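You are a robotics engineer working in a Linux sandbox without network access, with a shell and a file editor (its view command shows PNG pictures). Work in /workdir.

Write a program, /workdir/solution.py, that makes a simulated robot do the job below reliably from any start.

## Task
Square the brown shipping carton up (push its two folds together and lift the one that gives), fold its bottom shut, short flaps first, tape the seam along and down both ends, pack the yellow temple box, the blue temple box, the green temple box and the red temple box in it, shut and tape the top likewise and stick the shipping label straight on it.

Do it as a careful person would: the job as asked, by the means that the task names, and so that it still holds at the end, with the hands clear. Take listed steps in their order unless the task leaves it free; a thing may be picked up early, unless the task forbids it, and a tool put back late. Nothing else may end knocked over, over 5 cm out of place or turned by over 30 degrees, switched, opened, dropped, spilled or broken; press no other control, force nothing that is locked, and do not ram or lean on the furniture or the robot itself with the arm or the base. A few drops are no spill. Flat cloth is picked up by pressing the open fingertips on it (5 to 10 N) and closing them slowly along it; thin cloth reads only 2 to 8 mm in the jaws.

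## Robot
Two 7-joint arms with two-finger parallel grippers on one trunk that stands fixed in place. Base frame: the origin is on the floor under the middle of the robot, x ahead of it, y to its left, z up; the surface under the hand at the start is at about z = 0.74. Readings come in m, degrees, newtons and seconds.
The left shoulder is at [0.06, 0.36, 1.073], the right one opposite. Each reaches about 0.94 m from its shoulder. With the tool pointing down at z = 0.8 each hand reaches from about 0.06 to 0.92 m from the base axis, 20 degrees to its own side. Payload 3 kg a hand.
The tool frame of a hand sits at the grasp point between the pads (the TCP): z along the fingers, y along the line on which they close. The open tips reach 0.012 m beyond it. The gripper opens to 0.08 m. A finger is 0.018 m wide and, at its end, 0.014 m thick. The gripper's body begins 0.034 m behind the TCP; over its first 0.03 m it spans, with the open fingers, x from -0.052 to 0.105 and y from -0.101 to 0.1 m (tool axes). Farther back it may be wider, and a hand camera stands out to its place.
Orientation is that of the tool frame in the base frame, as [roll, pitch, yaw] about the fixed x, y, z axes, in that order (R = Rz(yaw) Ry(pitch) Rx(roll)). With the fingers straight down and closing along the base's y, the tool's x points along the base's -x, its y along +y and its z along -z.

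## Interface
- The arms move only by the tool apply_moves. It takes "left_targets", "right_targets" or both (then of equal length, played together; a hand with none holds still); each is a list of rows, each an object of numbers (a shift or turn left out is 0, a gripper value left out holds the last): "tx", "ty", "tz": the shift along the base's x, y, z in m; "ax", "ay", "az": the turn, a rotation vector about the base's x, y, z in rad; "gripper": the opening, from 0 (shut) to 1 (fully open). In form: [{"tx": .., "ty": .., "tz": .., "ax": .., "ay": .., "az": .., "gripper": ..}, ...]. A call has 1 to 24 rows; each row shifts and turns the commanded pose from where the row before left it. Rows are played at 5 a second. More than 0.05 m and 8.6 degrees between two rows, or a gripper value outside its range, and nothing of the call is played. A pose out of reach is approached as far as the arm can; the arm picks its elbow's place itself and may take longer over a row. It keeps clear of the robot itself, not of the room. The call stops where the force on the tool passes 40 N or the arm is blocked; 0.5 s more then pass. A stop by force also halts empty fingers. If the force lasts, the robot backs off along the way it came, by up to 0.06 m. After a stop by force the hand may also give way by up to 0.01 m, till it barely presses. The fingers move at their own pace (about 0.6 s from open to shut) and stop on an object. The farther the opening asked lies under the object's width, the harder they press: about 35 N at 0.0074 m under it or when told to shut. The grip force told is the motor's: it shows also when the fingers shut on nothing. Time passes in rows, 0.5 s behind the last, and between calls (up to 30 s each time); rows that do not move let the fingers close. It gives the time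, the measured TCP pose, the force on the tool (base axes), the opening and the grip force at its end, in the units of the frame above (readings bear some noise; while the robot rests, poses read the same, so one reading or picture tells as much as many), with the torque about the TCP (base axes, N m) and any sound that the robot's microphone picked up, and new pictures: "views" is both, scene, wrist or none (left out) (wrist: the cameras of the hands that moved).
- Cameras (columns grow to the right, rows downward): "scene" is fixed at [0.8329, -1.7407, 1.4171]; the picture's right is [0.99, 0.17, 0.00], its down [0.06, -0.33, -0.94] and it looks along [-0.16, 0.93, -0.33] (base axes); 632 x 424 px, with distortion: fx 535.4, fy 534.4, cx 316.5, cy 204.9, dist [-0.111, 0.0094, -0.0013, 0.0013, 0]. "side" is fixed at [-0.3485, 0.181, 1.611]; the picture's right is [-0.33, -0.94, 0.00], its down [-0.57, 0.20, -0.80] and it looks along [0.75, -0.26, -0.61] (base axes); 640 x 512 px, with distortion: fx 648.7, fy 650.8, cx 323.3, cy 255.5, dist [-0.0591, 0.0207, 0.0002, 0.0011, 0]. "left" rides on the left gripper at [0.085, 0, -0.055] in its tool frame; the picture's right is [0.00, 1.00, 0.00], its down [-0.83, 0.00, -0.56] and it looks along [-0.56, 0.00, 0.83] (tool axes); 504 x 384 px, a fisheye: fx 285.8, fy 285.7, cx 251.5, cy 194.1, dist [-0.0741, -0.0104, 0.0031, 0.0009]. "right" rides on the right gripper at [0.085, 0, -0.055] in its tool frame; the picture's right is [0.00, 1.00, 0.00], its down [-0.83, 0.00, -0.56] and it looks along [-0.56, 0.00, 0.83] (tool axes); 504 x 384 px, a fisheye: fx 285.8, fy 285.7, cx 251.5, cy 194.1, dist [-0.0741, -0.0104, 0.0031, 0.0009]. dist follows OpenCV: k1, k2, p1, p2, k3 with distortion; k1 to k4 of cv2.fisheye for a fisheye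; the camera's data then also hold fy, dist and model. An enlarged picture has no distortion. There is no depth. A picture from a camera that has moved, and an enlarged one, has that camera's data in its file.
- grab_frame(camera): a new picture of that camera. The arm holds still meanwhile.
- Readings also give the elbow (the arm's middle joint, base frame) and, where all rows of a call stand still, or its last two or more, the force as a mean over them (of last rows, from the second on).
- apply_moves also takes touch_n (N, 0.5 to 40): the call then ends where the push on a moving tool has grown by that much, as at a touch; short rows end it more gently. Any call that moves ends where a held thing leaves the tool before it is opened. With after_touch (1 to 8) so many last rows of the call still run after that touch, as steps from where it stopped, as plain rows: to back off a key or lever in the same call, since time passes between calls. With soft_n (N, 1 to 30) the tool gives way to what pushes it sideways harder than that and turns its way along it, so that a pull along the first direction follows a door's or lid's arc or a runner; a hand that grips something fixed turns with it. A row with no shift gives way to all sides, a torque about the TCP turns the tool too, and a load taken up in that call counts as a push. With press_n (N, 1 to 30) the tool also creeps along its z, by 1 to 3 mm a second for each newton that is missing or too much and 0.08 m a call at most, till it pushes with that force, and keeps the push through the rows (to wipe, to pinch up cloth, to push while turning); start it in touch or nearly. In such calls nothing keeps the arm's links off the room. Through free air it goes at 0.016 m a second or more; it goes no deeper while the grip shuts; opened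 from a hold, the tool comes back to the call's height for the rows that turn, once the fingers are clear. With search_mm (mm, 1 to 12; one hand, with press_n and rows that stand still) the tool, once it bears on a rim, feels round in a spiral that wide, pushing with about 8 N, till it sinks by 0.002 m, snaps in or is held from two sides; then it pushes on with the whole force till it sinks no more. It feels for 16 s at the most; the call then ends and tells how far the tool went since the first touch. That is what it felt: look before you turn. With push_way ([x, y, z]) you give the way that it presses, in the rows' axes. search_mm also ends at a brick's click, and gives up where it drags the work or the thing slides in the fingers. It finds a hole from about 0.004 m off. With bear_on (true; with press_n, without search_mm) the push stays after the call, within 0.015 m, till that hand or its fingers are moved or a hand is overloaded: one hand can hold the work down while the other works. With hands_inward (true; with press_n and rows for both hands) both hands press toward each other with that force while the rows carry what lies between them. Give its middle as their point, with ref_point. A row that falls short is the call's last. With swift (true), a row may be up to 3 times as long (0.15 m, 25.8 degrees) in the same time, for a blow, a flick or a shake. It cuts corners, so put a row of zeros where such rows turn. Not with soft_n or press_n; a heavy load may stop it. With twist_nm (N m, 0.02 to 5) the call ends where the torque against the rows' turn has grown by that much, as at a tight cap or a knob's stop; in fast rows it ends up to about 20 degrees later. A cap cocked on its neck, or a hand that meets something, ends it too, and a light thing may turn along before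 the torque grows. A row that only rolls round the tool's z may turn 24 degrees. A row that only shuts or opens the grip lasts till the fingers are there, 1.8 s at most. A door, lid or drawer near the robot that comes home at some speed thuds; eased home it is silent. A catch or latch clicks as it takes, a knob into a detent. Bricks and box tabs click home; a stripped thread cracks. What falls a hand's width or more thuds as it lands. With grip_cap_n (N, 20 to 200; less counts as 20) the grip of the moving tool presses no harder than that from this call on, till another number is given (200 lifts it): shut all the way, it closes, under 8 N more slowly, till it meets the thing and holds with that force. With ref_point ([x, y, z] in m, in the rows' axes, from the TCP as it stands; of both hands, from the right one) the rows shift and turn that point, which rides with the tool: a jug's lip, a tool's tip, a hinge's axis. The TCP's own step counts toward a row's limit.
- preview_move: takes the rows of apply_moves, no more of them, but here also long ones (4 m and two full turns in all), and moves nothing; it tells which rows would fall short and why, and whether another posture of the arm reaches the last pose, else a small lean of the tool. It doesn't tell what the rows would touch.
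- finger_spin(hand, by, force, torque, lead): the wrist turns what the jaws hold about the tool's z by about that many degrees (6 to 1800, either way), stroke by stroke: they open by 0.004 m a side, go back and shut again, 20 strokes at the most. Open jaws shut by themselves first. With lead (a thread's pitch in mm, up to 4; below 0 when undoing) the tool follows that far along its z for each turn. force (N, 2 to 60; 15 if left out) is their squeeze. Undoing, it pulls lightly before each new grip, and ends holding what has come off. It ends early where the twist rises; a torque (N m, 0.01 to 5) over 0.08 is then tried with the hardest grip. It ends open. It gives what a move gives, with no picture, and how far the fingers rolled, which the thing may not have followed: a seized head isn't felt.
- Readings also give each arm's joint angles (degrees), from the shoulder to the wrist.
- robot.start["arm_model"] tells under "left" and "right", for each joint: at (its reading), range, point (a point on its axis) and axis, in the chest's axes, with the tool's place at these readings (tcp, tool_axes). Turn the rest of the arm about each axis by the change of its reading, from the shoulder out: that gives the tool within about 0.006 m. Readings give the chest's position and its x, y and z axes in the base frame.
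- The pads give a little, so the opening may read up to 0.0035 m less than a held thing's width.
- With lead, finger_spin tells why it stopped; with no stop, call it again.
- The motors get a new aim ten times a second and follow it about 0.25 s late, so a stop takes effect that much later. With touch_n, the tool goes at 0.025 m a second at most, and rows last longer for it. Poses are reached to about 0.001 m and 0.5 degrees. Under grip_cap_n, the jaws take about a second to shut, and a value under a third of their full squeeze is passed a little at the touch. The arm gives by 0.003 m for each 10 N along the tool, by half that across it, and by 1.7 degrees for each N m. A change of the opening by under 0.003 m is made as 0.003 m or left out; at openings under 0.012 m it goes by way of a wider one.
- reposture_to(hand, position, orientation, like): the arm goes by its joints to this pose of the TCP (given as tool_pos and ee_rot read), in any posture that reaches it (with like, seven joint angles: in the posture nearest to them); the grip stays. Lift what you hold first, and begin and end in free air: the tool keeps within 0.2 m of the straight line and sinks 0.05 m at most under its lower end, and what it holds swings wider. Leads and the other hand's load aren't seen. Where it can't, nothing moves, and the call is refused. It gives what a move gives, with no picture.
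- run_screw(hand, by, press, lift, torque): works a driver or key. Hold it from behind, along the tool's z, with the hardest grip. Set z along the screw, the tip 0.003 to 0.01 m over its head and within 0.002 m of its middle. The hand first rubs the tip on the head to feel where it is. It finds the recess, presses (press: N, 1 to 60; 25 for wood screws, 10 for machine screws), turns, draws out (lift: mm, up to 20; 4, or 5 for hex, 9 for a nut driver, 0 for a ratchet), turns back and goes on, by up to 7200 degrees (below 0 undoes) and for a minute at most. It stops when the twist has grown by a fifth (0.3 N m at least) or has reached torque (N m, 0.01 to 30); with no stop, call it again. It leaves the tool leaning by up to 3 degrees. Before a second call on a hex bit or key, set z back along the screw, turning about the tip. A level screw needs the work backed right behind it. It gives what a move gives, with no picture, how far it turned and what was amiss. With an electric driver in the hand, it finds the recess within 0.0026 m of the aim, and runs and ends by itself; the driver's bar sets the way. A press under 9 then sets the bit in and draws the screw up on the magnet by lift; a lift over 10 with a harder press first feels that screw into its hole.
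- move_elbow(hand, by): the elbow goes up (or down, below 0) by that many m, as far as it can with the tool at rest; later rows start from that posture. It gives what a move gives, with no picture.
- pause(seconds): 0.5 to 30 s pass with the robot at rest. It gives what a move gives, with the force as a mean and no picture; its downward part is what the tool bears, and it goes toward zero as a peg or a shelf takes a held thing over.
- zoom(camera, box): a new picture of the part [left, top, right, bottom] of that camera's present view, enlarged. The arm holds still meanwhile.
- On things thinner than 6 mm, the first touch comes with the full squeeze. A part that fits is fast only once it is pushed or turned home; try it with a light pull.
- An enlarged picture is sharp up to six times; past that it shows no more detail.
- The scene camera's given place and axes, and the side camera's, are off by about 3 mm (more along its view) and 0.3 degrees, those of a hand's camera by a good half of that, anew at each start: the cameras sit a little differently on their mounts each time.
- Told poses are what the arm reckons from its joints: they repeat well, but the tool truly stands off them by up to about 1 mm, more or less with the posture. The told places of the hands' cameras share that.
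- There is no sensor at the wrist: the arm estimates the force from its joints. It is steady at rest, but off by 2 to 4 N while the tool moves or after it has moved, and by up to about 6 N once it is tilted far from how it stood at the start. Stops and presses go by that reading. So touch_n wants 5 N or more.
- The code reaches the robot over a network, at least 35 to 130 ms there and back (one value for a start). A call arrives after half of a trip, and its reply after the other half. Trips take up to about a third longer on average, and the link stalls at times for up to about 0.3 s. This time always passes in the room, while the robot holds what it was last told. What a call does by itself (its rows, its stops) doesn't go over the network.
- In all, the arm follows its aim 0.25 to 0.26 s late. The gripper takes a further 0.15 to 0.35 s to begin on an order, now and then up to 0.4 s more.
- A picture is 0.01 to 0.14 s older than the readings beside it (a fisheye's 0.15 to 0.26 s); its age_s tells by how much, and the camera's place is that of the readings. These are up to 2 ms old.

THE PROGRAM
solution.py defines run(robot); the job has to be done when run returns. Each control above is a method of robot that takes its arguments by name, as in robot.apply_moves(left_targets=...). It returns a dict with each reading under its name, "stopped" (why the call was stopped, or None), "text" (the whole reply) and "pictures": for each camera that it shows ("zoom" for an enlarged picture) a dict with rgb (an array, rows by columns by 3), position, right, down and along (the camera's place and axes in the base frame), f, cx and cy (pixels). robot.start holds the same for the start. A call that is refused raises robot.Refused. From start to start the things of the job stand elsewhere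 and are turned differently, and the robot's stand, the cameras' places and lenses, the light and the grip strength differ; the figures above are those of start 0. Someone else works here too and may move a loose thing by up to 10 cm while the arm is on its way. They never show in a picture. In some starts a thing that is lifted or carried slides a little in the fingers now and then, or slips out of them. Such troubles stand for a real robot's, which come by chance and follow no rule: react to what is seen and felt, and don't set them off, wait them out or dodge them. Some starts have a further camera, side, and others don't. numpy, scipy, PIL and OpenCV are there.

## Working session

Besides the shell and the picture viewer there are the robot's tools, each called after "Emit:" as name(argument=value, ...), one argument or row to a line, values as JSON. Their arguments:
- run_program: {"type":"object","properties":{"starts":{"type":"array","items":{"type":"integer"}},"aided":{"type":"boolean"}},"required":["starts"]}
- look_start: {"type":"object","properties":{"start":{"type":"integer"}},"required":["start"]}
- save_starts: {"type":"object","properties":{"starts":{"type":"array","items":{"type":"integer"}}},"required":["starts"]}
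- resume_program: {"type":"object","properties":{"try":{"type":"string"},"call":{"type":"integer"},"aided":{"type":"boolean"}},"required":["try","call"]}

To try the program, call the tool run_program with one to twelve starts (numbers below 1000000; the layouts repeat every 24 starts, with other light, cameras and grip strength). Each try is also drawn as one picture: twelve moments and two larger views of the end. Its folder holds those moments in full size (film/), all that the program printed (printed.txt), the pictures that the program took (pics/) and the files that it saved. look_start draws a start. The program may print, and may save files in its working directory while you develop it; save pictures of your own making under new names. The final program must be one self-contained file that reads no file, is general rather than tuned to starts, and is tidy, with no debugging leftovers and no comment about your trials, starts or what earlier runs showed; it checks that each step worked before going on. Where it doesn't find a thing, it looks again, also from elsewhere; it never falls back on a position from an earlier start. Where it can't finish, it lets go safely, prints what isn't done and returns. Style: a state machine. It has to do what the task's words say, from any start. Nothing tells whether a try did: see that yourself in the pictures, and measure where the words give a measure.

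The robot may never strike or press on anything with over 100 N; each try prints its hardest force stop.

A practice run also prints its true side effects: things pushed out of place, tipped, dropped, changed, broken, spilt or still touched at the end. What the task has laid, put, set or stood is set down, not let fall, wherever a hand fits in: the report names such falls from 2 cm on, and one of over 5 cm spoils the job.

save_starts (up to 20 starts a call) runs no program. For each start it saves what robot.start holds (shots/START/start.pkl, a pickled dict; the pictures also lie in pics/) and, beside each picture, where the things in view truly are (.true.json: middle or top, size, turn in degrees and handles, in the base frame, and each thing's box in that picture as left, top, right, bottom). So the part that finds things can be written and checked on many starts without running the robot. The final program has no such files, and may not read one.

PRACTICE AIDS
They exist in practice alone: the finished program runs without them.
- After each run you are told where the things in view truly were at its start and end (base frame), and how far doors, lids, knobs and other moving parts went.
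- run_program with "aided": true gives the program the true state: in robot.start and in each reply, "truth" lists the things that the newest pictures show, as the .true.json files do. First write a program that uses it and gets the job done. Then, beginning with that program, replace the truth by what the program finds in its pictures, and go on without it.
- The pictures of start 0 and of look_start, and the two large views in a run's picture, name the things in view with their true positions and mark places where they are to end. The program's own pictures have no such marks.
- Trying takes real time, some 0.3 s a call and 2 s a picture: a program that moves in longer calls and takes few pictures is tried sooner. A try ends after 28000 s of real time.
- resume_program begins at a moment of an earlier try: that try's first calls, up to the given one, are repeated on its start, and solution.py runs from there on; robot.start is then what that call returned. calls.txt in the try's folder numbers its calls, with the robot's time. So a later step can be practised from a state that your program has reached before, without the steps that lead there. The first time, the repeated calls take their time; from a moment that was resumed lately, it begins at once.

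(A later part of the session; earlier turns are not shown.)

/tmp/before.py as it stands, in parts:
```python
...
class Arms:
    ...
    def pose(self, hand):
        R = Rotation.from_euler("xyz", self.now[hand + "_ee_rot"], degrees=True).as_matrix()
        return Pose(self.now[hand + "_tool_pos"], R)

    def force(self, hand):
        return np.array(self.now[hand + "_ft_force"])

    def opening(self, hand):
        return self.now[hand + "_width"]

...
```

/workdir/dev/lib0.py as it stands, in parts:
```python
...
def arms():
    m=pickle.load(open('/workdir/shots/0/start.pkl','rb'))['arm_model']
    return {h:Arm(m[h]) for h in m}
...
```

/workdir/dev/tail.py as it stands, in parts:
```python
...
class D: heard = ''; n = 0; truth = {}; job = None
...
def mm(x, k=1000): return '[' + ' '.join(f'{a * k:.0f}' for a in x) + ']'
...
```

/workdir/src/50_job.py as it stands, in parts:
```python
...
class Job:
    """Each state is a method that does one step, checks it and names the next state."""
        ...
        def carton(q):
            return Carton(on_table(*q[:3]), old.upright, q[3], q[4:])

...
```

View /workdir/dev/m.png

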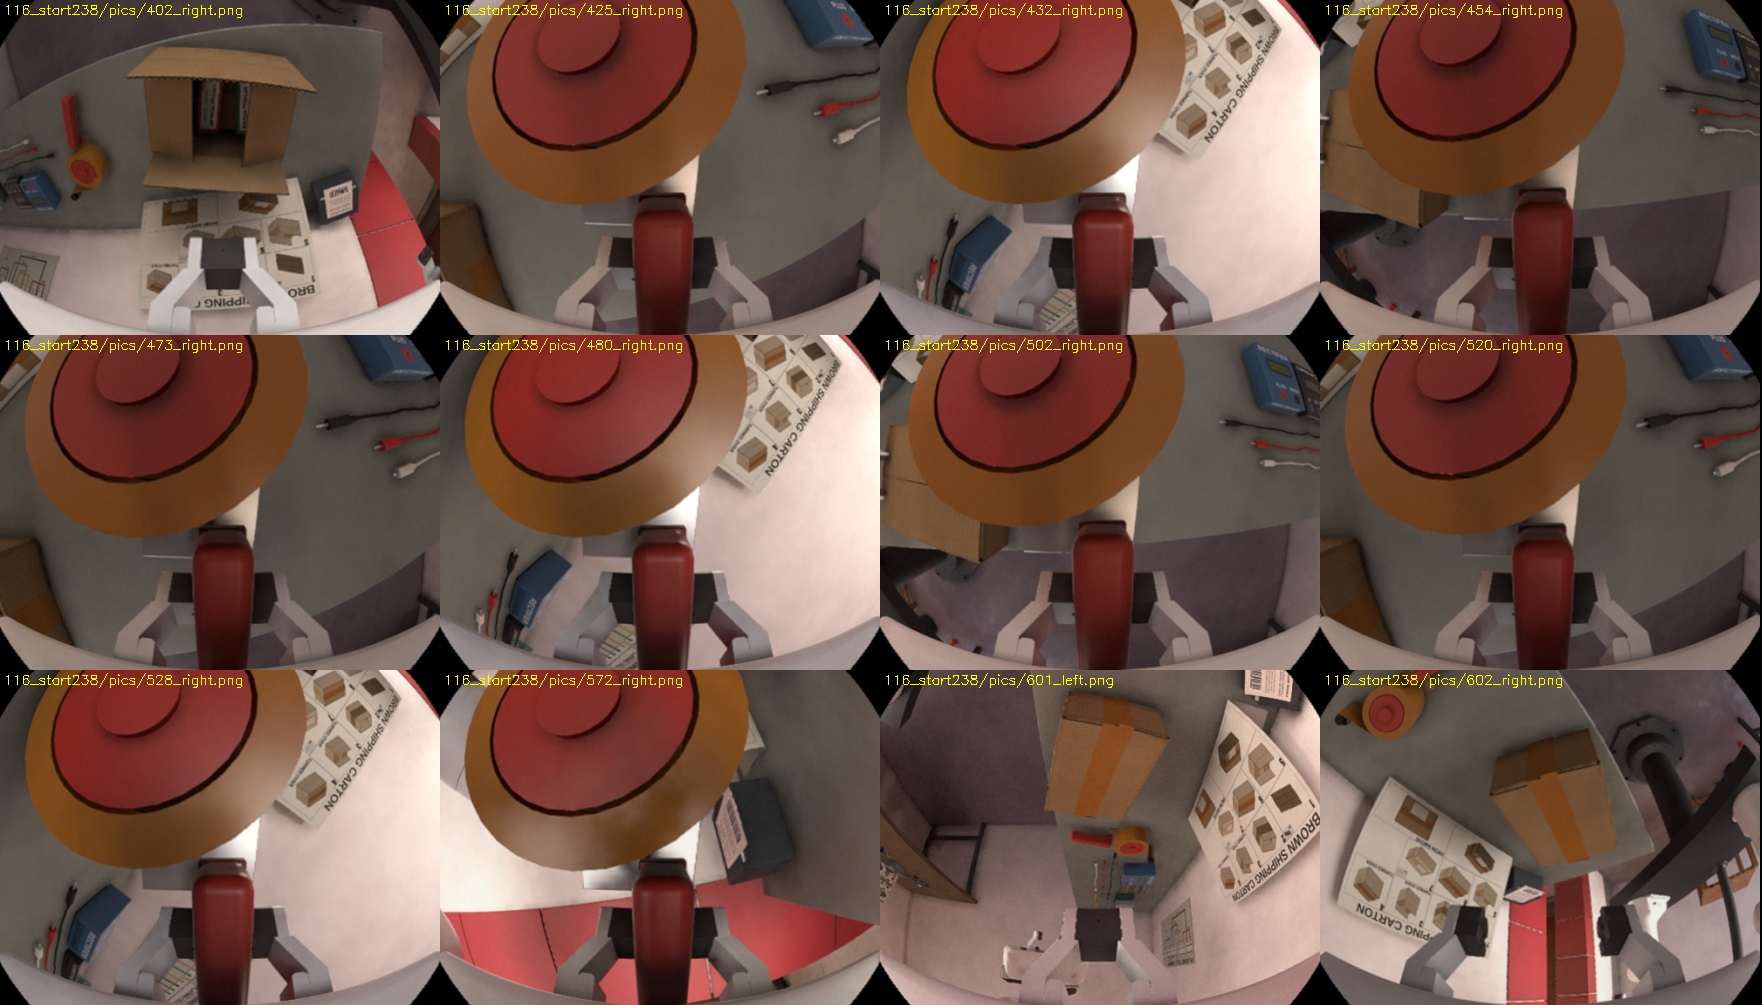

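```bash
cd /workdir && cat build.sh; ls dev; cat dev/tail.py 2>/dev/null | head -90
```

```text
#!/bin/bash
# build.sh [resume_try call] ; env STOP, START ; FINAL=1 for the clean file
cd /workdir; cat src/[1-9]*.py > solution.py
if [ -z "$FINAL" ]; then
  cat dev/tail.py >> solution.py
  R=""; if [ -n "$1" ]; then R=$(ls /workdir/runs/$1*/st_$(printf %03d $2)_*.pkl | tail -1); fi
  echo "RESUME='$R'; STOP='$STOP'; START='$START'; QUIET=bool('$Q')" >> solution.py; echo "resume=$R"
  [ -f dev/exp.py ] && cat dev/exp.py >> solution.py
fi
python3 -m py_compile solution.py && wc -l solution.py
__pycache__
calls.py
cg.py
col.py
exp_label.py
f1.py
f2.py
f3.py
f4.py
f5.py
fj.py
g1.py
g10.py
g11.py
g12.py
g12b.py
g2.py
g3.py
g4.py
g5.py
g6.py
g7.py
g8.py
g9.py
gs.py
gt.py
ih.py
ins.py
ins2.py
ins3.py
k1.py
k2.py
k3.py
k4.py
kin.py
l1.py
l2.py
last.sh
lay.pkl
lay.py
ld.py
lib0.py
m.png
mock.py
mos.py
ov1.py
ov2.py
p1.py
piv.py
plan.py
q1.py
rb.py
rb2.py
rb3.py
rb4.py
s1.py
s2.py
s3.py
s4.py
s5.py
seq.py
t1.py
t2.py
tab.py
tab2.py
tab3.py
tab4.py
tail.py
tend.py
to.py
top.py
tw.py
tw2.py
tw3.py
v1.py
v2.py
vb.py
vs.py
vt.py
w1.py
w2.py
w3.py
w4.py
x.txt


# ======== DEV ========
import pickle, os, glob, time, traceback, sys
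np.set_printoptions(precision=3, suppress=True, linewidth=200)
_fit = fit; LOG = [0]
def fit(sights, model, *a, **k):
    r = _fit(sights, model, *a, **k); ims = []
    for v, w in sights:
        im = np.dstack([w * 100 + 128] * 3).astype(np.uint8); im[~v.shown] = (90, 60, 60)
        cs, _ = cv2.findContours(v.outline(model(r[0])), cv2.RETR_LIST, cv2.CHAIN_APPROX_NONE); cv2.drawContours(im, cs, -1, (0, 0, 255), 1)
        cv2.putText(im, f'{r[1]:.2f}', (5, 25), 0, 0.8, (0, 255, 255), 2); ims.append(im)
    LOG.append(r[1]); cv2.imwrite(f'fit_{D.n:03d}_{len(LOG):03d}.jpg', np.hstack(ims)); return r
class D: heard = ''; n = 0; truth = {}; job = None
class Proxy:
    def __init__(s, r): s._r = r; s.start = r.start; s.Refused = r.Refused
    def __getattr__(s, k):
        def f(**a):
            r = getattr(s._r, k)(**a); D.n += 1; D.heard += ' ' + (r.get('heard') or '')
            for t in r.get('truth') or []: D.truth[t['name'].replace('brown shipping ', '')] = dict(t, n=D.n)
            D.log.write(f"{D.n} {k} t={r.get('t')} " + ' '.join(f"{h[0]}{mm(r[h + '_tool_pos'])} F{mm(r[h + '_ft_force'], 1)} w{r[h + '_width'] * 1000:.1f} q{mm(r[h + '_joint angles'], 1)} E{mm(r[h + '_elbow'])}" for h in SHOULDER if h + '_width' in r and (h + '_targets' in a or a.get('hand') == h)) + f" {r.get('heard') or ''} {r.get('stopped') or ''} {' '.join(l for l in r.get('text', '').splitlines() if 'out of reach' in l)} | {joints()} {cart() if D.job and D.job.carton else ''}\n"); D.log.flush()
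            return r
        return f
def mm(x, k=1000): return '[' + ' '.join(f'{a * k:.0f}' for a in x) + ']'
def joints():
    o = ''
    for n, t in sorted(D.truth.items()):
        if 'now' in t and abs(t['now']) > 1.5 and 'back wall' not in n and 'right wall' not in n and t['n'] >= D.n - 2:
            w = n.split()[1:]; o += {'back': 'K'}.get(w[0], w[0][0].upper()) + w[1][0] + f"{t['now']:.0f} "
    return o
def rep(tag='', hands=('left', 'right'), pic=None, jt=True):
    j = D.job; a = j.arms
    if pic: a.call('grab_frame', camera=pic)
    K = j.carton.pose if j.carton else j.flat or Pose()
    print(' ', D.n, tag, joints() if jt else '', ' '.join(f"{h[0]}{mm(K.local(a.pose(h).p))} F{mm(a.force(h) @ K.R, 1)} w{a.opening(h) * 1000:.0f} e{np.linalg.norm(a.pose(h).p - a.target[h].p) * 1000:.0f}" for h in hands), flush=True)
_see = Job.see_carton
def see(s, *a, **k):
    old = s.carton
    try: return _see(s, *a, **k)
    finally:
        c = s.carton; o = f"  {D.n} see d{mm(old.pose.local(c.pose.p)[:2])} y{c.pose.yaw:.1f} sh{c.shear:.0f} fl{mm(c.flaps, 1)} s{LOG[-1]:.2f}"
        t = D.truth.get('carton')
        if t and t['n'] >= D.n - 2:
            b = vec(cos(c.shear), sin(c.shear), 0) * SHORT / 2 + Y * BOARD / 2; p = c.pose.local(t['centre'])
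            o += f" err{mm((p - b * np.sign(p[1]))[:2])} {wrap(t['yaw'] - c.pose.yaw, 180):.1f} " + joints()
        print(o, flush=True)
Job.see_carton = see
_seel = Job.see_lying
def seel(s, *a, **k):
    old = s.flat
    try: return _seel(s, *a, **k)
    finally:
        t = D.truth.get('carton'); print(f"  {D.n} lying d{mm(old.local(s.flat.p)[:2])} sh{s.shear:.0f} s{LOG[-1]:.2f}", f"err{mm(s.flat.local(t['centre'])[:2])} {t['yaw'] - s.flat.yaw:.1f} " + joints() if t else '', flush=True)
Job.see_lying = seel
def dev_job(robot):
    D.log = open('log.txt', 'w'); robot = Proxy(robot); state = 'survey'
    if RESUME:
        D.n, state, d, ad = pickle.load(open(RESUME, 'rb'))
        def thaw(x):
            if isinstance(x, tuple) and len(x) == 3 and isinstance(x[0], str) and x[0] == 'obj':
                o = object.__new__(globals()[x[1]]); o.__dict__.update(thaw(x[2])); return o
            return {k: thaw(v) for k, v in x.items()} if isinstance(x, dict) else [thaw(v) for v in x] if isinstance(x, list) else x
        robot.start = dict(robot.start, pictures={h: {'rgb': np.ones((384, 504, 3))} for h in SHOULDER})
        job = Job(robot); job.__dict__.update(thaw(d)); now = job.arms.now; job.arms.__dict__.update(thaw(ad)); job.arms.now.update(now)
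    else: job = Job(robot)
    for h in SHOULDER:
        if np.linalg.norm(job.arms.pose(h).p - job.arms.target[h].p) > 0.02: job.arms.settle(h)
    D.job = job; return job, START or state
def save(job, state):
    def freeze(x):
        if isinstance(x, (Pose, Block, Carton)): return ('obj', type(x).__name__, freeze(x.__dict__))
        return {k: freeze(v) for k, v in x.items() if k not in ('pictures', 'truth')} if isinstance(x, dict) else [freeze(v) for v in x] if isinstance(x, list) else x
    pickle.dump((D.n, state, freeze({k: v for k, v in job.__dict__.items() if k != 'arms'}), freeze({k: v for k, v in job.arms.__dict__.items() if k != 'robot'})), open(f'st_{D.n:03d}_{state}.pkl', 'wb'))
QUIET = False; _print = print
def print(*a, **k):
    line = ' '.join(map(str, a)); open('out.txt', 'a').write(line + '\n')
    if not QUIET or 'TROUBLE' in line or ' end ' in line: _print(line[:260] if QUIET else line, flush=True)
def run(robot):
    job, state = dev_job(robot); t0 = time.time(); first = True; visits = collections.Counter()
    while state and hasattr(job, state) and (first or state != STOP):
        visits[state] += 1
        if visits[state] > (4 if RECOVERY.get(state) == state else 14): state = 'give_up'
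        save(job, state); print(D.n, state, f"t={job.arms.now['t']:.0f} real={time.time() - t0:.0f}", flush=True); first = False
        try: state = getattr(job, state)()
        except Trouble as e:
            print(D.n, 'TROUBLE', state, str(e)[:130], [f'{f.name}:{f.lineno}' for f in traceback.extract_tb(sys.exc_info()[2])[1:3]]); rep()
            state = RECOVERY.get(state, 'give_up')
    save(job, state); print(D.n, 'end', state, f"real={time.time() - t0:.0f}", job.to_do, {k: v for k, v in visits.items() if k in ('shift_box', 'take_gun', 'pick_box')})
def zoom_at(cam, P, half=60):
    sys.path.insert(0,'/workdir/dev'); import lib0
```

```bash
cd /workdir && cat > dev/exp.py <<'EOF'
_hb = Job.held_back
def hb(s, station):
    r = _hb(s, station)
    open('roll.txt', 'a').write(f"{D.n} st{station[0]*1000:.0f},{station[1]:.0f} depth{s.depth*1000:.1f} held{r*1000:.1f} idle{s.idle*1000:.1f} w{s.arms.opening('right')*1000:.1f} F{mm(s.arms.force('right') @ s.carton.pose.R, 1)} L{mm(s.arms.force('left') @ s.carton.pose.R, 1)}\n")
    return r
Job.held_back = hb
EOF
Q=1 ./build.sh
```

```text
resume=
2324 solution.py
```

Emit:
run_program(
  starts=[238,230,237],
)

```text
start 238: the program crashed; ended at 451 s after 224 calls; force stops 0; side effects: ship yellow is still touched; picture: runs/117_start238/film.png
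truly, at the start (base frame, m): brown shipping carton middle [0.603, -0.212, 0.742], turned -47.0 degrees; yellow temple box middle [0.454, -0.101, 0.757], turned 38.0 degrees; brown shipping carton inside top [0.571, -0.242, 0.828], turned -47.0 degrees; blue temple box middle [0.399, -0.018, 0.757], turned 40.0 degrees; green temple box middle [0.547, 0.002, 0.757], turned -154.0 degrees; red temple box middle [0.52, 0.086, 0.757], turned -131.0 degrees; shipping label middle [0.638, 0.157, 0.815], turned -31.0 degrees; label feeder middle [0.651, 0.179, 0.777], turned -31.0 degrees; brown shipping carton left bottom flap middle [0.514, -0.248, 0.749], turned to 0.0 degrees (shut 90.0, open 0.0); brown shipping carton front bottom flap middle [0.535, -0.276, 0.742], turned to 0.0 degrees (shut 90.0, open 0.0); brown shipping carton left wall middle [0.579, -0.186, 0.749], turned to 2.0 degrees (shut 90.0, open 0.0); brown shipping carton back bottom flap middle [0.652, -0.4, 0.752], turned to 0.0 degrees (shut 90.0, open 0.0); brown shipping carton back wall middle [0.72, -0.335, 0.752], turned to 178.0 degrees (shut 90.0, open 0.0); brown shipping carton left top flap middle [0.644, -0.124, 0.749], turned to 0.0 degrees (shut 90.0, open 0.0); brown shipping carton front top flap middle [0.671, -0.147, 0.742], turned to 0.0 degrees (shut 90.0, open 0.0); brown shipping carton right bottom flap middle [0.679, -0.422, 0.745], turned to -0.0 degrees (shut 90.0, open 0.0)
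truly, at the end (base frame, m): brown shipping carton middle [0.757, -0.258, 0.792], turned -77.0 degrees; yellow temple box middle [0.703, -0.273, 1.084], turned 13.0 degrees; brown shipping carton inside top [0.673, -0.277, 0.748], turned -77.0 degrees; blue temple box middle [0.399, -0.018, 0.757], turned 40.0 degrees; green temple box middle [0.547, 0.002, 0.757], turned -154.0 degrees; red temple box middle [0.52, 0.086, 0.757], turned -131.0 degrees; shipping label middle [0.638, 0.157, 0.815], turned -31.0 degrees; brown shipping carton front top flap middle [0.757, -0.258, 0.886], turned to 0.6 degrees (shut 90.0, open 0.0); brown shipping carton back top flap middle [0.591, -0.303, 0.886], turned to 1.2 degrees (shut 90.0, open 0.0); brown shipping carton left top flap middle [0.646, -0.161, 0.882], turned to -0.4 degrees (shut 90.0, open 0.0); brown shipping carton right top flap middle [0.701, -0.399, 0.882], turned to 0.0 degrees (shut 90.0, open 0.0); brown shipping carton back wall middle [0.59, -0.303, 0.792], turned to 92.3 degrees (shut 90.0, open 0.0); brown shipping carton left wall middle [0.646, -0.162, 0.792], turned to 87.7 degrees (shut 90.0, open 0.0); brown shipping carton right wall middle [0.701, -0.399, 0.792], turned to 87.7 degrees (shut 90.0, open 0.0); brown shipping carton front bottom flap middle [0.715, -0.267, 0.742], turned to 90.1 degrees (shut 90.0, open 0.0); brown shipping carton left bottom flap middle [0.658, -0.203, 0.746], turned to 89.8 degrees (shut 90.0, open 0.0)
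truly, parts that move: brown shipping carton left bottom flap turns from 90 (shut) to 0 (open) degrees: 0 at the start, -0.1 to 132.4 on the way, 89.8 at the end; brown shipping carton front bottom flap turns from 90 (shut) to 0 (open) degrees: 0 at the start, -1.5 to 90.3 on the way, 90.1 at the end; brown shipping carton left wall turns from 90 (shut) to 0 (open) degrees: 2 at the start, 2 to 132 on the way, 87.7 at the end; brown shipping carton back bottom flap turns from 90 (shut) to 0 (open) degrees: 0 at the start, -5.2 to 90.3 on the way, 90.1 at the end; brown shipping carton back wall turns from 90 (shut) to 0 (open) degrees: 178 at the start, 48 to 178 on the way, 92.3 at the end; brown shipping carton left top flap turns from 90 (shut) to 0 (open) degrees: 0 at the start, -0.5 to 0 on the way, -0.4 at the end; brown shipping carton front top flap turns from 90 (shut) to 0 (open) degrees: 0 at the start, -0.5 to 1.5 on the way, 0.6 at the end; brown shipping carton right bottom flap turns from 90 (shut) to 0 (open) degrees: -0 at the start, -0.3 to 129.6 on the way, 89.8 at the end
Traceback (most recent call last):
  File "solution.py", line 2223, in run
    try: state = getattr(job, state)()
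                 ~~~~~~~~~~~~~~~~~~~^^
  File "solution.py", line 1842, in place_box
    block = self.see_held_box(shot, colour)
  File "solution.py", line 2269, in hb
    try: return _hb(s, shot, c)
                ~~~^^^^^^^^^^^^
TypeError: Job.held_back() takes 2 positional arguments but 3 were given

start 230: the program crashed; ended at 447 s after 218 calls; force stops 0; side effects: ship yellow is still touched; picture: runs/117_start230/film.png
truly, at the start (base frame, m): brown shipping carton middle [0.645, -0.168, 0.742], turned -45.0 degrees; yellow temple box middle [0.457, -0.094, 0.757], turned 47.0 degrees; brown shipping carton inside top [0.613, -0.2, 0.828], turned -45.0 degrees; blue temple box middle [0.401, -0.038, 0.757], turned 43.0 degrees; green temple box middle [0.564, 0.012, 0.757], turned 46.0 degrees; red temple box middle [0.496, 0.114, 0.757], turned -112.0 degrees; shipping label middle [0.634, 0.139, 0.815], turned -45.0 degrees; label feeder middle [0.653, 0.158, 0.777], turned -45.0 degrees; brown shipping carton left bottom flap middle [0.556, -0.207, 0.749], turned to 0.0 degrees (shut 90.0, open 0.0); brown shipping carton front bottom flap middle [0.578, -0.235, 0.742], turned to 0.0 degrees (shut 90.0, open 0.0); brown shipping carton left wall middle [0.62, -0.144, 0.749], turned to 2.0 degrees (shut 90.0, open 0.0); brown shipping carton back bottom flap middle [0.699, -0.355, 0.752], turned to 0.0 degrees (shut 90.0, open 0.0); brown shipping carton left top flap middle [0.684, -0.08, 0.749], turned to 0.0 degrees (shut 90.0, open 0.0); brown shipping carton back wall middle [0.765, -0.289, 0.752], turned to 178.0 degrees (shut 90.0, open 0.0); brown shipping carton front top flap middle [0.711, -0.102, 0.742],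 turned to 0.0 degrees (shut 90.0, open 0.0); brown shipping carton right bottom flap middle [0.726, -0.377, 0.745], turned to -0.0 degrees (shut 90.0, open 0.0)
truly, at the end (base frame, m): brown shipping carton middle [0.765, -0.254, 0.792], turned -78.0 degrees; yellow temple box middle [0.712, -0.269, 1.084], turned 12.0 degrees; brown shipping carton inside top [0.681, -0.272, 0.748], turned -78.0 degrees; blue temple box middle [0.401, -0.038, 0.757], turned 43.0 degrees; green temple box middle [0.564, 0.012, 0.757], turned 46.0 degrees; red temple box middle [0.496, 0.114, 0.757], turned -112.0 degrees; shipping label middle [0.634, 0.139, 0.815], turned -45.0 degrees; brown shipping carton front top flap middle [0.765, -0.254, 0.886], turned to 0.9 degrees (shut 90.0, open 0.0); brown shipping carton back top flap middle [0.598, -0.296, 0.886], turned to 1.2 degrees (shut 90.0, open 0.0); brown shipping carton right top flap middle [0.707, -0.394, 0.882], turned to 0.1 degrees (shut 90.0, open 0.0); brown shipping carton left top flap middle [0.655, -0.155, 0.882], turned to -0.7 degrees (shut 90.0, open 0.0); brown shipping carton right wall middle [0.707, -0.394, 0.792], turned to 87.7 degrees (shut 90.0, open 0.0); brown shipping carton back wall middle [0.597, -0.297, 0.792], turned to 92.3 degrees (shut 90.0, open 0.0); brown shipping carton left wall middle [0.655, -0.156, 0.792], turned to 87.7 degrees (shut 90.0, open 0.0); brown shipping carton front bottom flap middle [0.723, -0.263, 0.742], turned to 90.1 degrees (shut 90.0, open 0.0); brown shipping carton left bottom flap middle [0.666, -0.198, 0.746], turned to 89.8 degrees (shut 90.0, open 0.0)
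truly, parts that move: brown shipping carton left bottom flap turns from 90 (shut) to 0 (open) degrees: 0 at the start, 0 to 129.3 on the way, 89.8 at the end; brown shipping carton front bottom flap turns from 90 (shut) to 0 (open) degrees: 0 at the start, -1.4 to 90.3 on the way, 90.1 at the end; brown shipping carton left wall turns from 90 (shut) to 0 (open) degrees: 2 at the start, 2 to 132.3 on the way, 87.7 at the end; brown shipping carton back bottom flap turns from 90 (shut) to 0 (open) degrees: 0 at the start, -5.2 to 90.3 on the way, 90.1 at the end; brown shipping carton left top flap turns from 90 (shut) to 0 (open) degrees: 0 at the start, -1 to 0 on the way, -0.7 at the end; brown shipping carton back wall turns from 90 (shut) to 0 (open) degrees: 178 at the start, 47.7 to 178 on the way, 92.3 at the end; brown shipping carton front top flap turns from 90 (shut) to 0 (open) degrees: 0 at the start, -0.3 to 2.7 on the way, 0.9 at the end; brown shipping carton right bottom flap turns from 90 (shut) to 0 (open) degrees: -0 at the start, -0.7 to 128.9 on the way, 89.8 at the end
Traceback (most recent call last):
  File "solution.py", line 2223, in run
    try: state = getattr(job, state)()
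                 ~~~~~~~~~~~~~~~~~~~^^
  File "solution.py", line 1842, in place_box
    block = self.see_held_box(shot, colour)
  File "solution.py", line 2269, in hb
    try: return _hb(s, shot, c)
                ~~~^^^^^^^^^^^^
TypeError: Job.held_back() takes 2 positional arguments but 3 were given

start 237: the program crashed; ended at 482 s after 237 calls; force stops 0; side effects: ship yellow is still touched; picture: runs/117_start237/film.png
truly, at the start (base frame, m): brown shipping carton middle [0.645, -0.168, 0.742], turned -45.0 degrees; yellow temple box middle [0.457, -0.094, 0.757], turned 47.0 degrees; brown shipping carton inside top [0.613, -0.2, 0.828], turned -45.0 degrees; blue temple box middle [0.395, -0.018, 0.757], turned 134.0 degrees; green temple box middle [0.572, -0.018, 0.757], turned 58.0 degrees; red temple box middle [0.47, 0.049, 0.757], turned -51.0 degrees; shipping label middle [0.634, 0.139, 0.815], turned -45.0 degrees; label feeder middle [0.653, 0.158, 0.777], turned -45.0 degrees; brown shipping carton left bottom flap middle [0.556, -0.207, 0.749], turned to 0.0 degrees (shut 90.0, open 0.0); brown shipping carton front bottom flap middle [0.579, -0.235, 0.742], turned to 0.0 degrees (shut 90.0, open 0.0); brown shipping carton left wall middle [0.62, -0.143, 0.749], turned to 2.0 degrees (shut 90.0, open 0.0); brown shipping carton back bottom flap middle [0.699, -0.355, 0.752], turned to 0.0 degrees (shut 90.0, open 0.0); brown shipping carton left top flap middle [0.684, -0.08, 0.749], turned to 0.0 degrees (shut 90.0, open 0.0); brown shipping carton back wall middle [0.765, -0.288, 0.752], turned to 178.0 degrees (shut 90.0, open 0.0); brown shipping carton front top flap middle [0.711, -0.102, 0.742],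 turned to 0.0 degrees (shut 90.0, open 0.0); brown shipping carton right bottom flap middle [0.726, -0.377, 0.745], turned to -0.0 degrees (shut 90.0, open 0.0)
truly, at the end (base frame, m): brown shipping carton middle [0.756, -0.259, 0.792], turned -78.0 degrees; yellow temple box middle [0.7, -0.275, 1.083], turned -168.0 degrees; brown shipping carton inside top [0.671, -0.277, 0.748], turned -78.0 degrees; blue temple box middle [0.395, -0.018, 0.757], turned 134.0 degrees; green temple box middle [0.572, -0.017, 0.757], turned 57.0 degrees; red temple box middle [0.47, 0.049, 0.757], turned -51.0 degrees; shipping label middle [0.634, 0.139, 0.815], turned -45.0 degrees; brown shipping carton front top flap middle [0.755, -0.259, 0.886], turned to 0.8 degrees (shut 90.0, open 0.0); brown shipping carton back top flap middle [0.588, -0.3, 0.886], turned to 1.1 degrees (shut 90.0, open 0.0); brown shipping carton right top flap middle [0.697, -0.399, 0.882], turned to 0.0 degrees (shut 90.0, open 0.0); brown shipping carton left top flap middle [0.646, -0.16, 0.882], turned to -0.4 degrees (shut 90.0, open 0.0); brown shipping carton back wall middle [0.587, -0.3, 0.792], turned to 92.1 degrees (shut 90.0, open 0.0); brown shipping carton right wall middle [0.697, -0.399, 0.792], turned to 87.9 degrees (shut 90.0, open 0.0); brown shipping carton left wall middle [0.646, -0.16, 0.792], turned to 87.9 degrees (shut 90.0, open 0.0); brown shipping carton front bottom flap middle [0.714, -0.268, 0.742], turned to 90.1 degrees (shut 90.0, open 0.0); brown shipping carton right bottom flap middle [0.686, -0.357, 0.746], turned to 89.9 degrees (shut 90.0, open 0.0)
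truly, parts that move: brown shipping carton left bottom flap turns from 90 (shut) to 0 (open) degrees: 0 at the start, -0.4 to 130.8 on the way, 89.9 at the end; brown shipping carton front bottom flap turns from 90 (shut) to 0 (open) degrees: 0 at the start, -1.5 to 90.3 on the way, 90.1 at the end; brown shipping carton left wall turns from 90 (shut) to 0 (open) degrees: 2 at the start, 2 to 132.3 on the way, 87.9 at the end; brown shipping carton back bottom flap turns from 90 (shut) to 0 (open) degrees: 0 at the start, -5 to 90.3 on the way, 90.1 at the end; brown shipping carton left top flap turns from 90 (shut) to 0 (open) degrees: 0 at the start, -0.5 to 0 on the way, -0.4 at the end; brown shipping carton back wall turns from 90 (shut) to 0 (open) degrees: 178 at the start, 47.7 to 178 on the way, 92.1 at the end; brown shipping carton front top flap turns from 90 (shut) to 0 (open) degrees: 0 at the start, 0 to 2.3 on the way, 0.8 at the end; brown shipping carton right bottom flap turns from 90 (shut) to 0 (open) degrees: -0 at the start, -0.6 to 129.2 on the way, 89.9 at the end
Traceback (most recent call last):
  File "solution.py", line 2223, in run
    try: state = getattr(job, state)()
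                 ~~~~~~~~~~~~~~~~~~~^^
  File "solution.py", line 1842, in place_box
    block = self.see_held_box(shot, colour)
  File "solution.py", line 2269, in hb
    try: return _hb(s, shot, c)
                ~~~^^^^^^^^^^^^
TypeError: Job.held_back() takes 2 positional arguments but 3 were given
```

```bash
cd /workdir && sed -i 's/_hb/_heldback/g; s/def hb(/def heldback(/; s/= hb$/= heldback/' dev/exp.py && cat dev/exp.py && ls runs/117_start238/st_* | tail -4 && tail -5 runs/117_start238/out.txt && tail -3 runs/117_start238/calls.txt && head -40 runs/117_start238/roll.txt
```

```text
_heldback = Job.held_back
def heldback(s, station):
    r = _heldback(s, station)
    open('roll.txt', 'a').write(f"{D.n} st{station[0]*1000:.0f},{station[1]:.0f} depth{s.depth*1000:.1f} held{r*1000:.1f} idle{s.idle*1000:.1f} w{s.arms.opening('right')*1000:.1f} F{mm(s.arms.force('right') @ s.carton.pose.R, 1)} L{mm(s.arms.force('left') @ s.carton.pose.R, 1)}\n")
    return r
Job.held_back = heldback
runs/117_start238/st_184_turn_over.pkl
runs/117_start238/st_211_check_packing.pkl
runs/117_start238/st_213_pick_box.pkl
runs/117_start238/st_221_place_box.pkl
213 pick_box t=427 real=617
  215 boxes y b g r
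  217 boxes y b g rN
221 place_box t=446 real=637
  224 held c[6 0 12] tilt7 s0.57 w42 
222 448.3 s apply_moves
223 450.9 s apply_moves
224 450.9 s grab_frame
106 st172,90 depth0.0 held-0.8 idle0.0 w22.0 F[1 3 -2] L[-2 1 18]
107 st172,90 depth0.0 held4.2 idle0.0 w22.0 F[7 3 -2] L[-3 1 18]
108 st162,90 depth0.0 held3.3 idle0.0 w22.0 F[6 2 -4] L[-4 0 19]
109 st154,90 depth0.0 held3.6 idle0.0 w22.3 F[5 3 -3] L[-3 1 19]
110 st140,90 depth0.0 held3.2 idle0.0 w22.3 F[5 3 -5] L[-4 1 19]
113 st120,0 depth2.5 held1.8 idle0.0 w22.0 F[3 2 1] L[-2 2 17]
114 st120,0 depth4.0 held1.8 idle0.0 w22.0 F[3 4 2] L[-3 2 18]
115 st120,0 depth5.5 held2.1 idle0.0 w22.3 F[2 2 2] L[-3 1 18]
116 st120,0 depth6.6 held2.9 idle0.0 w22.3 F[1 2 3] L[-2 2 18]
117 st110,0 depth6.6 held1.6 idle0.0 w22.6 F[1 4 -0] L[-2 2 18]
118 st110,0 depth8.4 held2.8 idle0.0 w22.6 F[2 4 3] L[-2 2 18]
119 st100,0 depth8.4 held1.7 idle0.0 w22.6 F[2 4 2] L[-2 2 18]
120 st100,0 depth10.0 held2.7 idle0.0 w22.9 F[3 2 3] L[-3 2 18]
121 st88,0 depth10.0 held2.1 idle0.0 w22.9 F[2 3 2] L[-2 2 18]
126 st75,0 depth10.0 held1.0 idle0.0 w23.5 F[3 1 3] L[-2 2 18]
128 st60,0 depth10.0 held2.0 idle0.0 w23.5 F[2 2 5] L[-3 2 18]
130 st45,0 depth10.0 held3.5 idle0.0 w23.5 F[3 2 7] L[-2 1 18]
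131 st30,0 depth10.0 held4.4 idle0.0 w23.8 F[4 2 10] L[-2 2 17]
132 st30,0 depth8.0 held2.5 idle0.0 w23.8 F[2 2 6] L[-2 1 18]
133 st30,0 depth6.0 held0.7 idle0.0 w23.8 F[2 1 2] L[-3 1 18]
134 st30,0 depth4.0 held-0.0 idle0.0 w23.5 F[2 3 -2] L[-3 1 18]
135 st15,0 depth4.0 held1.5 idle0.0 w23.2 F[4 2 3] L[-2 1 18]
136 st2,0 depth4.0 held2.0 idle0.0 w23.2 F[5 2 6] L[-2 1 17]
140 st-10,0 depth4.0 held2.5 idle0.0 w23.2 F[3 2 5] L[-1 3 1]
141 st-25,0 depth4.0 held2.9 idle0.0 w23.2 F[5 2 9] L[-1 3 0]
142 st-40,0 depth4.0 held3.5 idle0.0 w23.2 F[3 2 7] L[-2 3 0]
143 st-54,0 depth4.0 held4.2 idle0.0 w22.6 F[5 2 14] L[-2 2 0]
144 st-69,0 depth4.0 held4.3 idle0.0 w22.0 F[5 1 12] L[-2 3 0]
145 st-69,0 depth3.0 held3.3 idle0.0 w22.0 F[5 2 9] L[-2 3 0]
146 st-84,0 depth3.0 held3.3 idle0.0 w22.0 F[5 2 13] L[-2 2 -0]
147 st-99,0 depth3.0 held3.3 idle0.0 w22.0 F[5 3 10] L[-2 3 0]
154 st-128,-90 depth3.0 held1.2 idle0.0 w22.0 F[3 3 -2] L[-4 2 18]
155 st-128,-90 depth0.0 held0.9 idle1.2 w22.0 F[2 2 -3] L[-3 2 18]
156 st-128,-90 depth2.8 held2.1 idle1.2 w22.0 F[0 3 -3] L[-3 2 18]
157 st-128,-90 depth5.3 held3.9 idle1.2 w22.0 F[-2 3 -2] L[-1 2 18]
158 st-145,-90 depth5.3 held3.4 idle1.2 w22.0 F[-2 1 -1] L[-1 1 18]
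159 st-145,-90 depth6.5 held4.2 idle1.2 w22.0 F[-3 2 -1] L[1 2 17]
160 st-162,-90 depth6.5 held3.6 idle1.2 w22.0 F[-2 2 0] L[1 2 17]
161 st-162,-90 depth7.5 held4.3 idle1.2 w22.0 F[-3 2 -1] L[1 2 17]
```

```bash
cd /workdir && Q=1 STOP=return_gun ./build.sh 117_start238 221
```

```text
resume=/workdir/runs/117_start238/st_221_place_box.pkl
2324 solution.py
```

Emit:
resume_program(
  try="117_start238",
  call=221,
)

```text
start 238: the program ran to its end; ended at 888 s after 219 calls; force stops 0; side effects: ship gun is still touched; picture: runs/118_start238/film.png
truly, at the start (base frame, m): brown shipping carton middle [0.603, -0.212, 0.742], turned -47.0 degrees; yellow temple box middle [0.454, -0.101, 0.757], turned 38.0 degrees; brown shipping carton inside top [0.571, -0.242, 0.828], turned -47.0 degrees; blue temple box middle [0.399, -0.018, 0.757], turned 40.0 degrees; green temple box middle [0.547, 0.002, 0.757], turned -154.0 degrees; red temple box middle [0.52, 0.086, 0.757], turned -131.0 degrees; shipping label middle [0.638, 0.157, 0.815], turned -31.0 degrees; label feeder middle [0.651, 0.179, 0.777], turned -31.0 degrees; brown shipping carton left bottom flap middle [0.514, -0.248, 0.749], turned to 0.0 degrees (shut 90.0, open 0.0); brown shipping carton front bottom flap middle [0.535, -0.276, 0.742], turned to 0.0 degrees (shut 90.0, open 0.0); brown shipping carton left wall middle [0.579, -0.186, 0.749], turned to 2.0 degrees (shut 90.0, open 0.0); brown shipping carton back bottom flap middle [0.652, -0.4, 0.752], turned to 0.0 degrees (shut 90.0, open 0.0); brown shipping carton back wall middle [0.72, -0.335, 0.752], turned to 178.0 degrees (shut 90.0, open 0.0); brown shipping carton left top flap middle [0.644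, -0.124, 0.749], turned to 0.0 degrees (shut 90.0, open 0.0); brown shipping carton front top flap middle [0.671, -0.147, 0.742], turned to 0.0 degrees (shut 90.0, open 0.0); brown shipping carton right bottom flap middle [0.679, -0.422, 0.745], turned to -0.0 degrees (shut 90.0, open 0.0)
truly, at the end (base frame, m): brown shipping carton middle [0.693, -0.182, 0.792], turned -59.0 degrees; yellow temple box middle [0.581, -0.141, 0.764], turned 36.0 degrees; brown shipping carton inside top [0.619, -0.226, 0.748], turned -59.0 degrees; blue temple box middle [0.681, -0.302, 0.764], turned 30.0 degrees; green temple box middle [0.606, -0.175, 0.764], turned -144.0 degrees; red temple box middle [0.644, -0.235, 0.762], turned 33.0 degrees; shipping label middle [0.638, 0.157, 0.815], turned -31.0 degrees; red tape gun middle [0.516, -0.057, 1.077], turned -57.0 degrees; brown shipping carton left top flap middle [0.582, -0.161, 0.839], turned to 90.0 degrees (shut 90.0, open 0.0); brown shipping carton left wall middle [0.558, -0.125, 0.792], turned to 87.7 degrees (shut 90.0, open 0.0); brown shipping carton front top flap middle [0.656, -0.204, 0.843], turned to 90.2 degrees (shut 90.0, open 0.0); brown shipping carton back top flap middle [0.585, -0.254, 0.843], turned to 90.2 degrees (shut 90.0, open 0.0); brown shipping carton left bottom flap middle [0.582, -0.161, 0.745], turned to 89.7 degrees (shut 90.0, open 0.0); brown shipping carton right top flap middle [0.659, -0.298, 0.839], turned to 90.0 degrees (shut 90.0, open 0.0); carton leaflet middle [0.881, -0.034, 0.888], turned -41.0 degrees; brown shipping carton back wall middle [0.548, -0.276, 0.792], turned to 92.3 degrees (shut 90.0, open 0.0)
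truly, parts that move: brown shipping carton left bottom flap turns from 90 (shut) to 0 (open) degrees: 0 at the start, -0.1 to 132.4 on the way, 89.7 at the end; brown shipping carton front bottom flap turns from 90 (shut) to 0 (open) degrees: 0 at the start, -1.5 to 90.3 on the way, 90 at the end; brown shipping carton left wall turns from 90 (shut) to 0 (open) degrees: 2 at the start, 2 to 132 on the way, 87.7 at the end; brown shipping carton back bottom flap turns from 90 (shut) to 0 (open) degrees: 0 at the start, -5.2 to 90.3 on the way, 90 at the end; brown shipping carton back wall turns from 90 (shut) to 0 (open) degrees: 178 at the start, 48 to 178 on the way, 92.3 at the end; brown shipping carton left top flap turns from 90 (shut) to 0 (open) degrees: 0 at the start, -0.5 to 131.5 on the way, 90 at the end; brown shipping carton front top flap turns from 90 (shut) to 0 (open) degrees: 0 at the start, -5.6 to 90.3 on the way, 90.2 at the end; brown shipping carton right bottom flap turns from 90 (shut) to 0 (open) degrees: -0 at the start, -0.3 to 129.6 on the way, 89.7 at the end
440 end return_gun real=604 ['tape its top', 'put the tape gun back', 'stick the label on straight'] {'pick_box': 3, 'take_gun': 1}
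```

```bash
cd /workdir && cat runs/118_start238/roll.txt; grep -n "gun\|hand" runs/118_start238/out.txt | tail -12
```

```text
386 st172,90 depth7.5 held-0.2 idle1.2 w22.0 F[3 3 -3] L[-2 0 20]
387 st172,90 depth0.0 held4.0 idle0.0 w22.0 F[7 4 -2] L[-2 1 19]
388 st162,90 depth0.0 held3.6 idle0.0 w22.0 F[4 3 -3] L[-2 -0 20]
389 st154,90 depth0.0 held3.5 idle0.0 w22.0 F[5 3 -4] L[-2 0 20]
390 st140,90 depth0.0 held3.5 idle0.0 w22.0 F[6 2 -5] L[-1 1 19]
393 st120,0 depth2.5 held2.6 idle0.0 w22.0 F[1 3 -2] L[-2 0 20]
394 st110,0 depth2.5 held2.7 idle0.0 w22.0 F[2 2 -2] L[-1 1 19]
395 st100,0 depth2.5 held2.9 idle0.0 w22.0 F[3 3 -1] L[-1 1 20]
396 st88,0 depth2.5 held2.3 idle0.0 w22.0 F[1 2 3] L[-0 1 19]
397 st88,0 depth3.5 held3.0 idle0.0 w22.0 F[1 2 3] L[-1 0 20]
401 st75,0 depth3.5 held1.1 idle0.0 w22.3 F[-1 2 2] L[-1 1 20]
402 st75,0 depth5.8 held2.7 idle0.0 w22.6 F[3 4 4] L[-1 1 19]
405 st60,0 depth5.8 held1.9 idle0.0 w22.9 F[1 2 3] L[-1 0 19]
407 st45,0 depth5.8 held2.2 idle0.0 w22.9 F[3 2 5] L[-1 1 19]
408 st30,0 depth5.8 held3.4 idle0.0 w22.9 F[4 3 9] L[-1 1 20]
409 st15,0 depth5.8 held3.6 idle0.0 w22.9 F[4 2 10] L[-1 0 20]
410 st2,0 depth5.8 held4.0 idle0.0 w23.2 F[5 2 10] L[-1 0 19]
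414 st-10,0 depth5.8 held4.2 idle0.0 w23.2 F[4 3 10] L[-1 2 2]
415 st-10,0 depth4.8 held3.3 idle0.0 w23.2 F[4 2 8] L[-1 2 2]
416 st-25,0 depth4.8 held3.8 idle0.0 w23.2 F[5 3 10] L[-2 2 2]
417 st-40,0 depth4.8 held4.1 idle0.0 w23.2 F[4 1 14] L[-2 2 2]
418 st-54,0 depth4.8 held5.0 idle0.0 w22.0 F[5 3 16] L[-2 2 2]
419 st-54,0 depth3.1 held3.4 idle0.0 w22.0 F[4 3 14] L[-2 2 2]
420 st-69,0 depth3.1 held3.5 idle0.0 w22.0 F[5 2 10] L[-2 2 3]
421 st-84,0 depth3.1 held3.4 idle0.0 w22.0 F[5 3 13] L[-2 2 2]
422 st-99,0 depth3.1 held3.5 idle0.0 w22.0 F[5 3 11] L[-2 2 2]
429 st-128,-90 depth3.1 held0.3 idle0.0 w22.0 F[3 3 -1] L[-8 -3 21]
430 st-128,-90 depth0.0 held-0.2 idle0.3 w22.0 F[2 1 -3] L[-7 -2 21]
431 st-128,-90 depth2.8 held2.1 idle0.3 w22.0 F[-0 3 -2] L[-6 -2 20]
432 st-128,-90 depth4.9 held3.8 idle0.3 w22.0 F[-2 3 -1] L[-6 -2 20]
433 st-141,-90 depth4.9 held3.7 idle0.3 w22.0 F[-1 2 -2] L[-6 -2 20]
434 st-154,-90 depth4.9 held3.5 idle0.3 w22.0 F[-1 2 0] L[-5 -2 20]
42:371 find_gun_home t=762 real=367
43:  373 gun y26 moved[-29 1 0] slack11 s0.87 
44:373 take_gun t=767 real=375
45:  379 inhand d[1 0 -0] piv-0.0 s0.55 w22.0 grip21 
46:379 bring_gun t=779 real=398
49:  386 inhand d[1 -0 -0] piv-0.0 s0.59 w22.0 grip21 
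66:  429 inhand d[1 0 -0] piv0.0 s0.46 w22.0 grip21 
71:440 end return_gun real=604 ['tape its top', 'put the tape gun back', 'stick the label on straight'] {'pick_box': 3, 'take_gun': 1}
```

```bash
cd /workdir && rm -f dev/exp.py && FINAL=1 ./build.sh && awk 'length>120' solution.py | wc -l && cp -r src hist/src_119 && diff -r hist/src_116 src
```

```text
2139 solution.py
0
diff -r hist/src_116/30_vision.py src/30_vision.py
119c119
<         stickers = [b for b in self.blobs(white)
---
>         stickers = [cv2.dilate(b.astype(np.uint8), self.brush(0.003 * self.zoom)) > 0 for b in self.blobs(white)
121c121,122
<         whole = hull_of(parts + [cv2.dilate(b.astype(np.uint8), self.brush(0.003 * self.zoom)) > 0 for b in stickers])
---
>         solid = cv2.morphologyEx(np.any(parts + stickers, axis=0).astype(np.uint8), cv2.MORPH_OPEN, self.brush(1.5))
>         whole = hull_of([solid]) if stickers and solid.any() else core      # without the fringes of things behind
diff -r hist/src_116/70_pack.py src/70_pack.py
103a104,108
>     def over_table(self, point):
>         """Whether a point is behind the table's front edge and short of its end, which is beside the feeder."""
>         x, y, _ = self.table.local(point)
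>         return y > -0.03 and x > self.table.local(self.label.p)[0] - 0.22
> 
111,112c116,117
<         found = {colour: block for colour, block in found.items()
<                  if block and np.linalg.norm(block.pose.p - self.boxes[colour].pose.p) < farthest.get(colour, 0.13)}
---
>         found = {colour: block for colour, block in found.items() if block and self.over_table(block.pose.p)
>                  and np.linalg.norm(block.pose.p - self.boxes[colour].pose.p) < farthest.get(colour, 0.13)}
```

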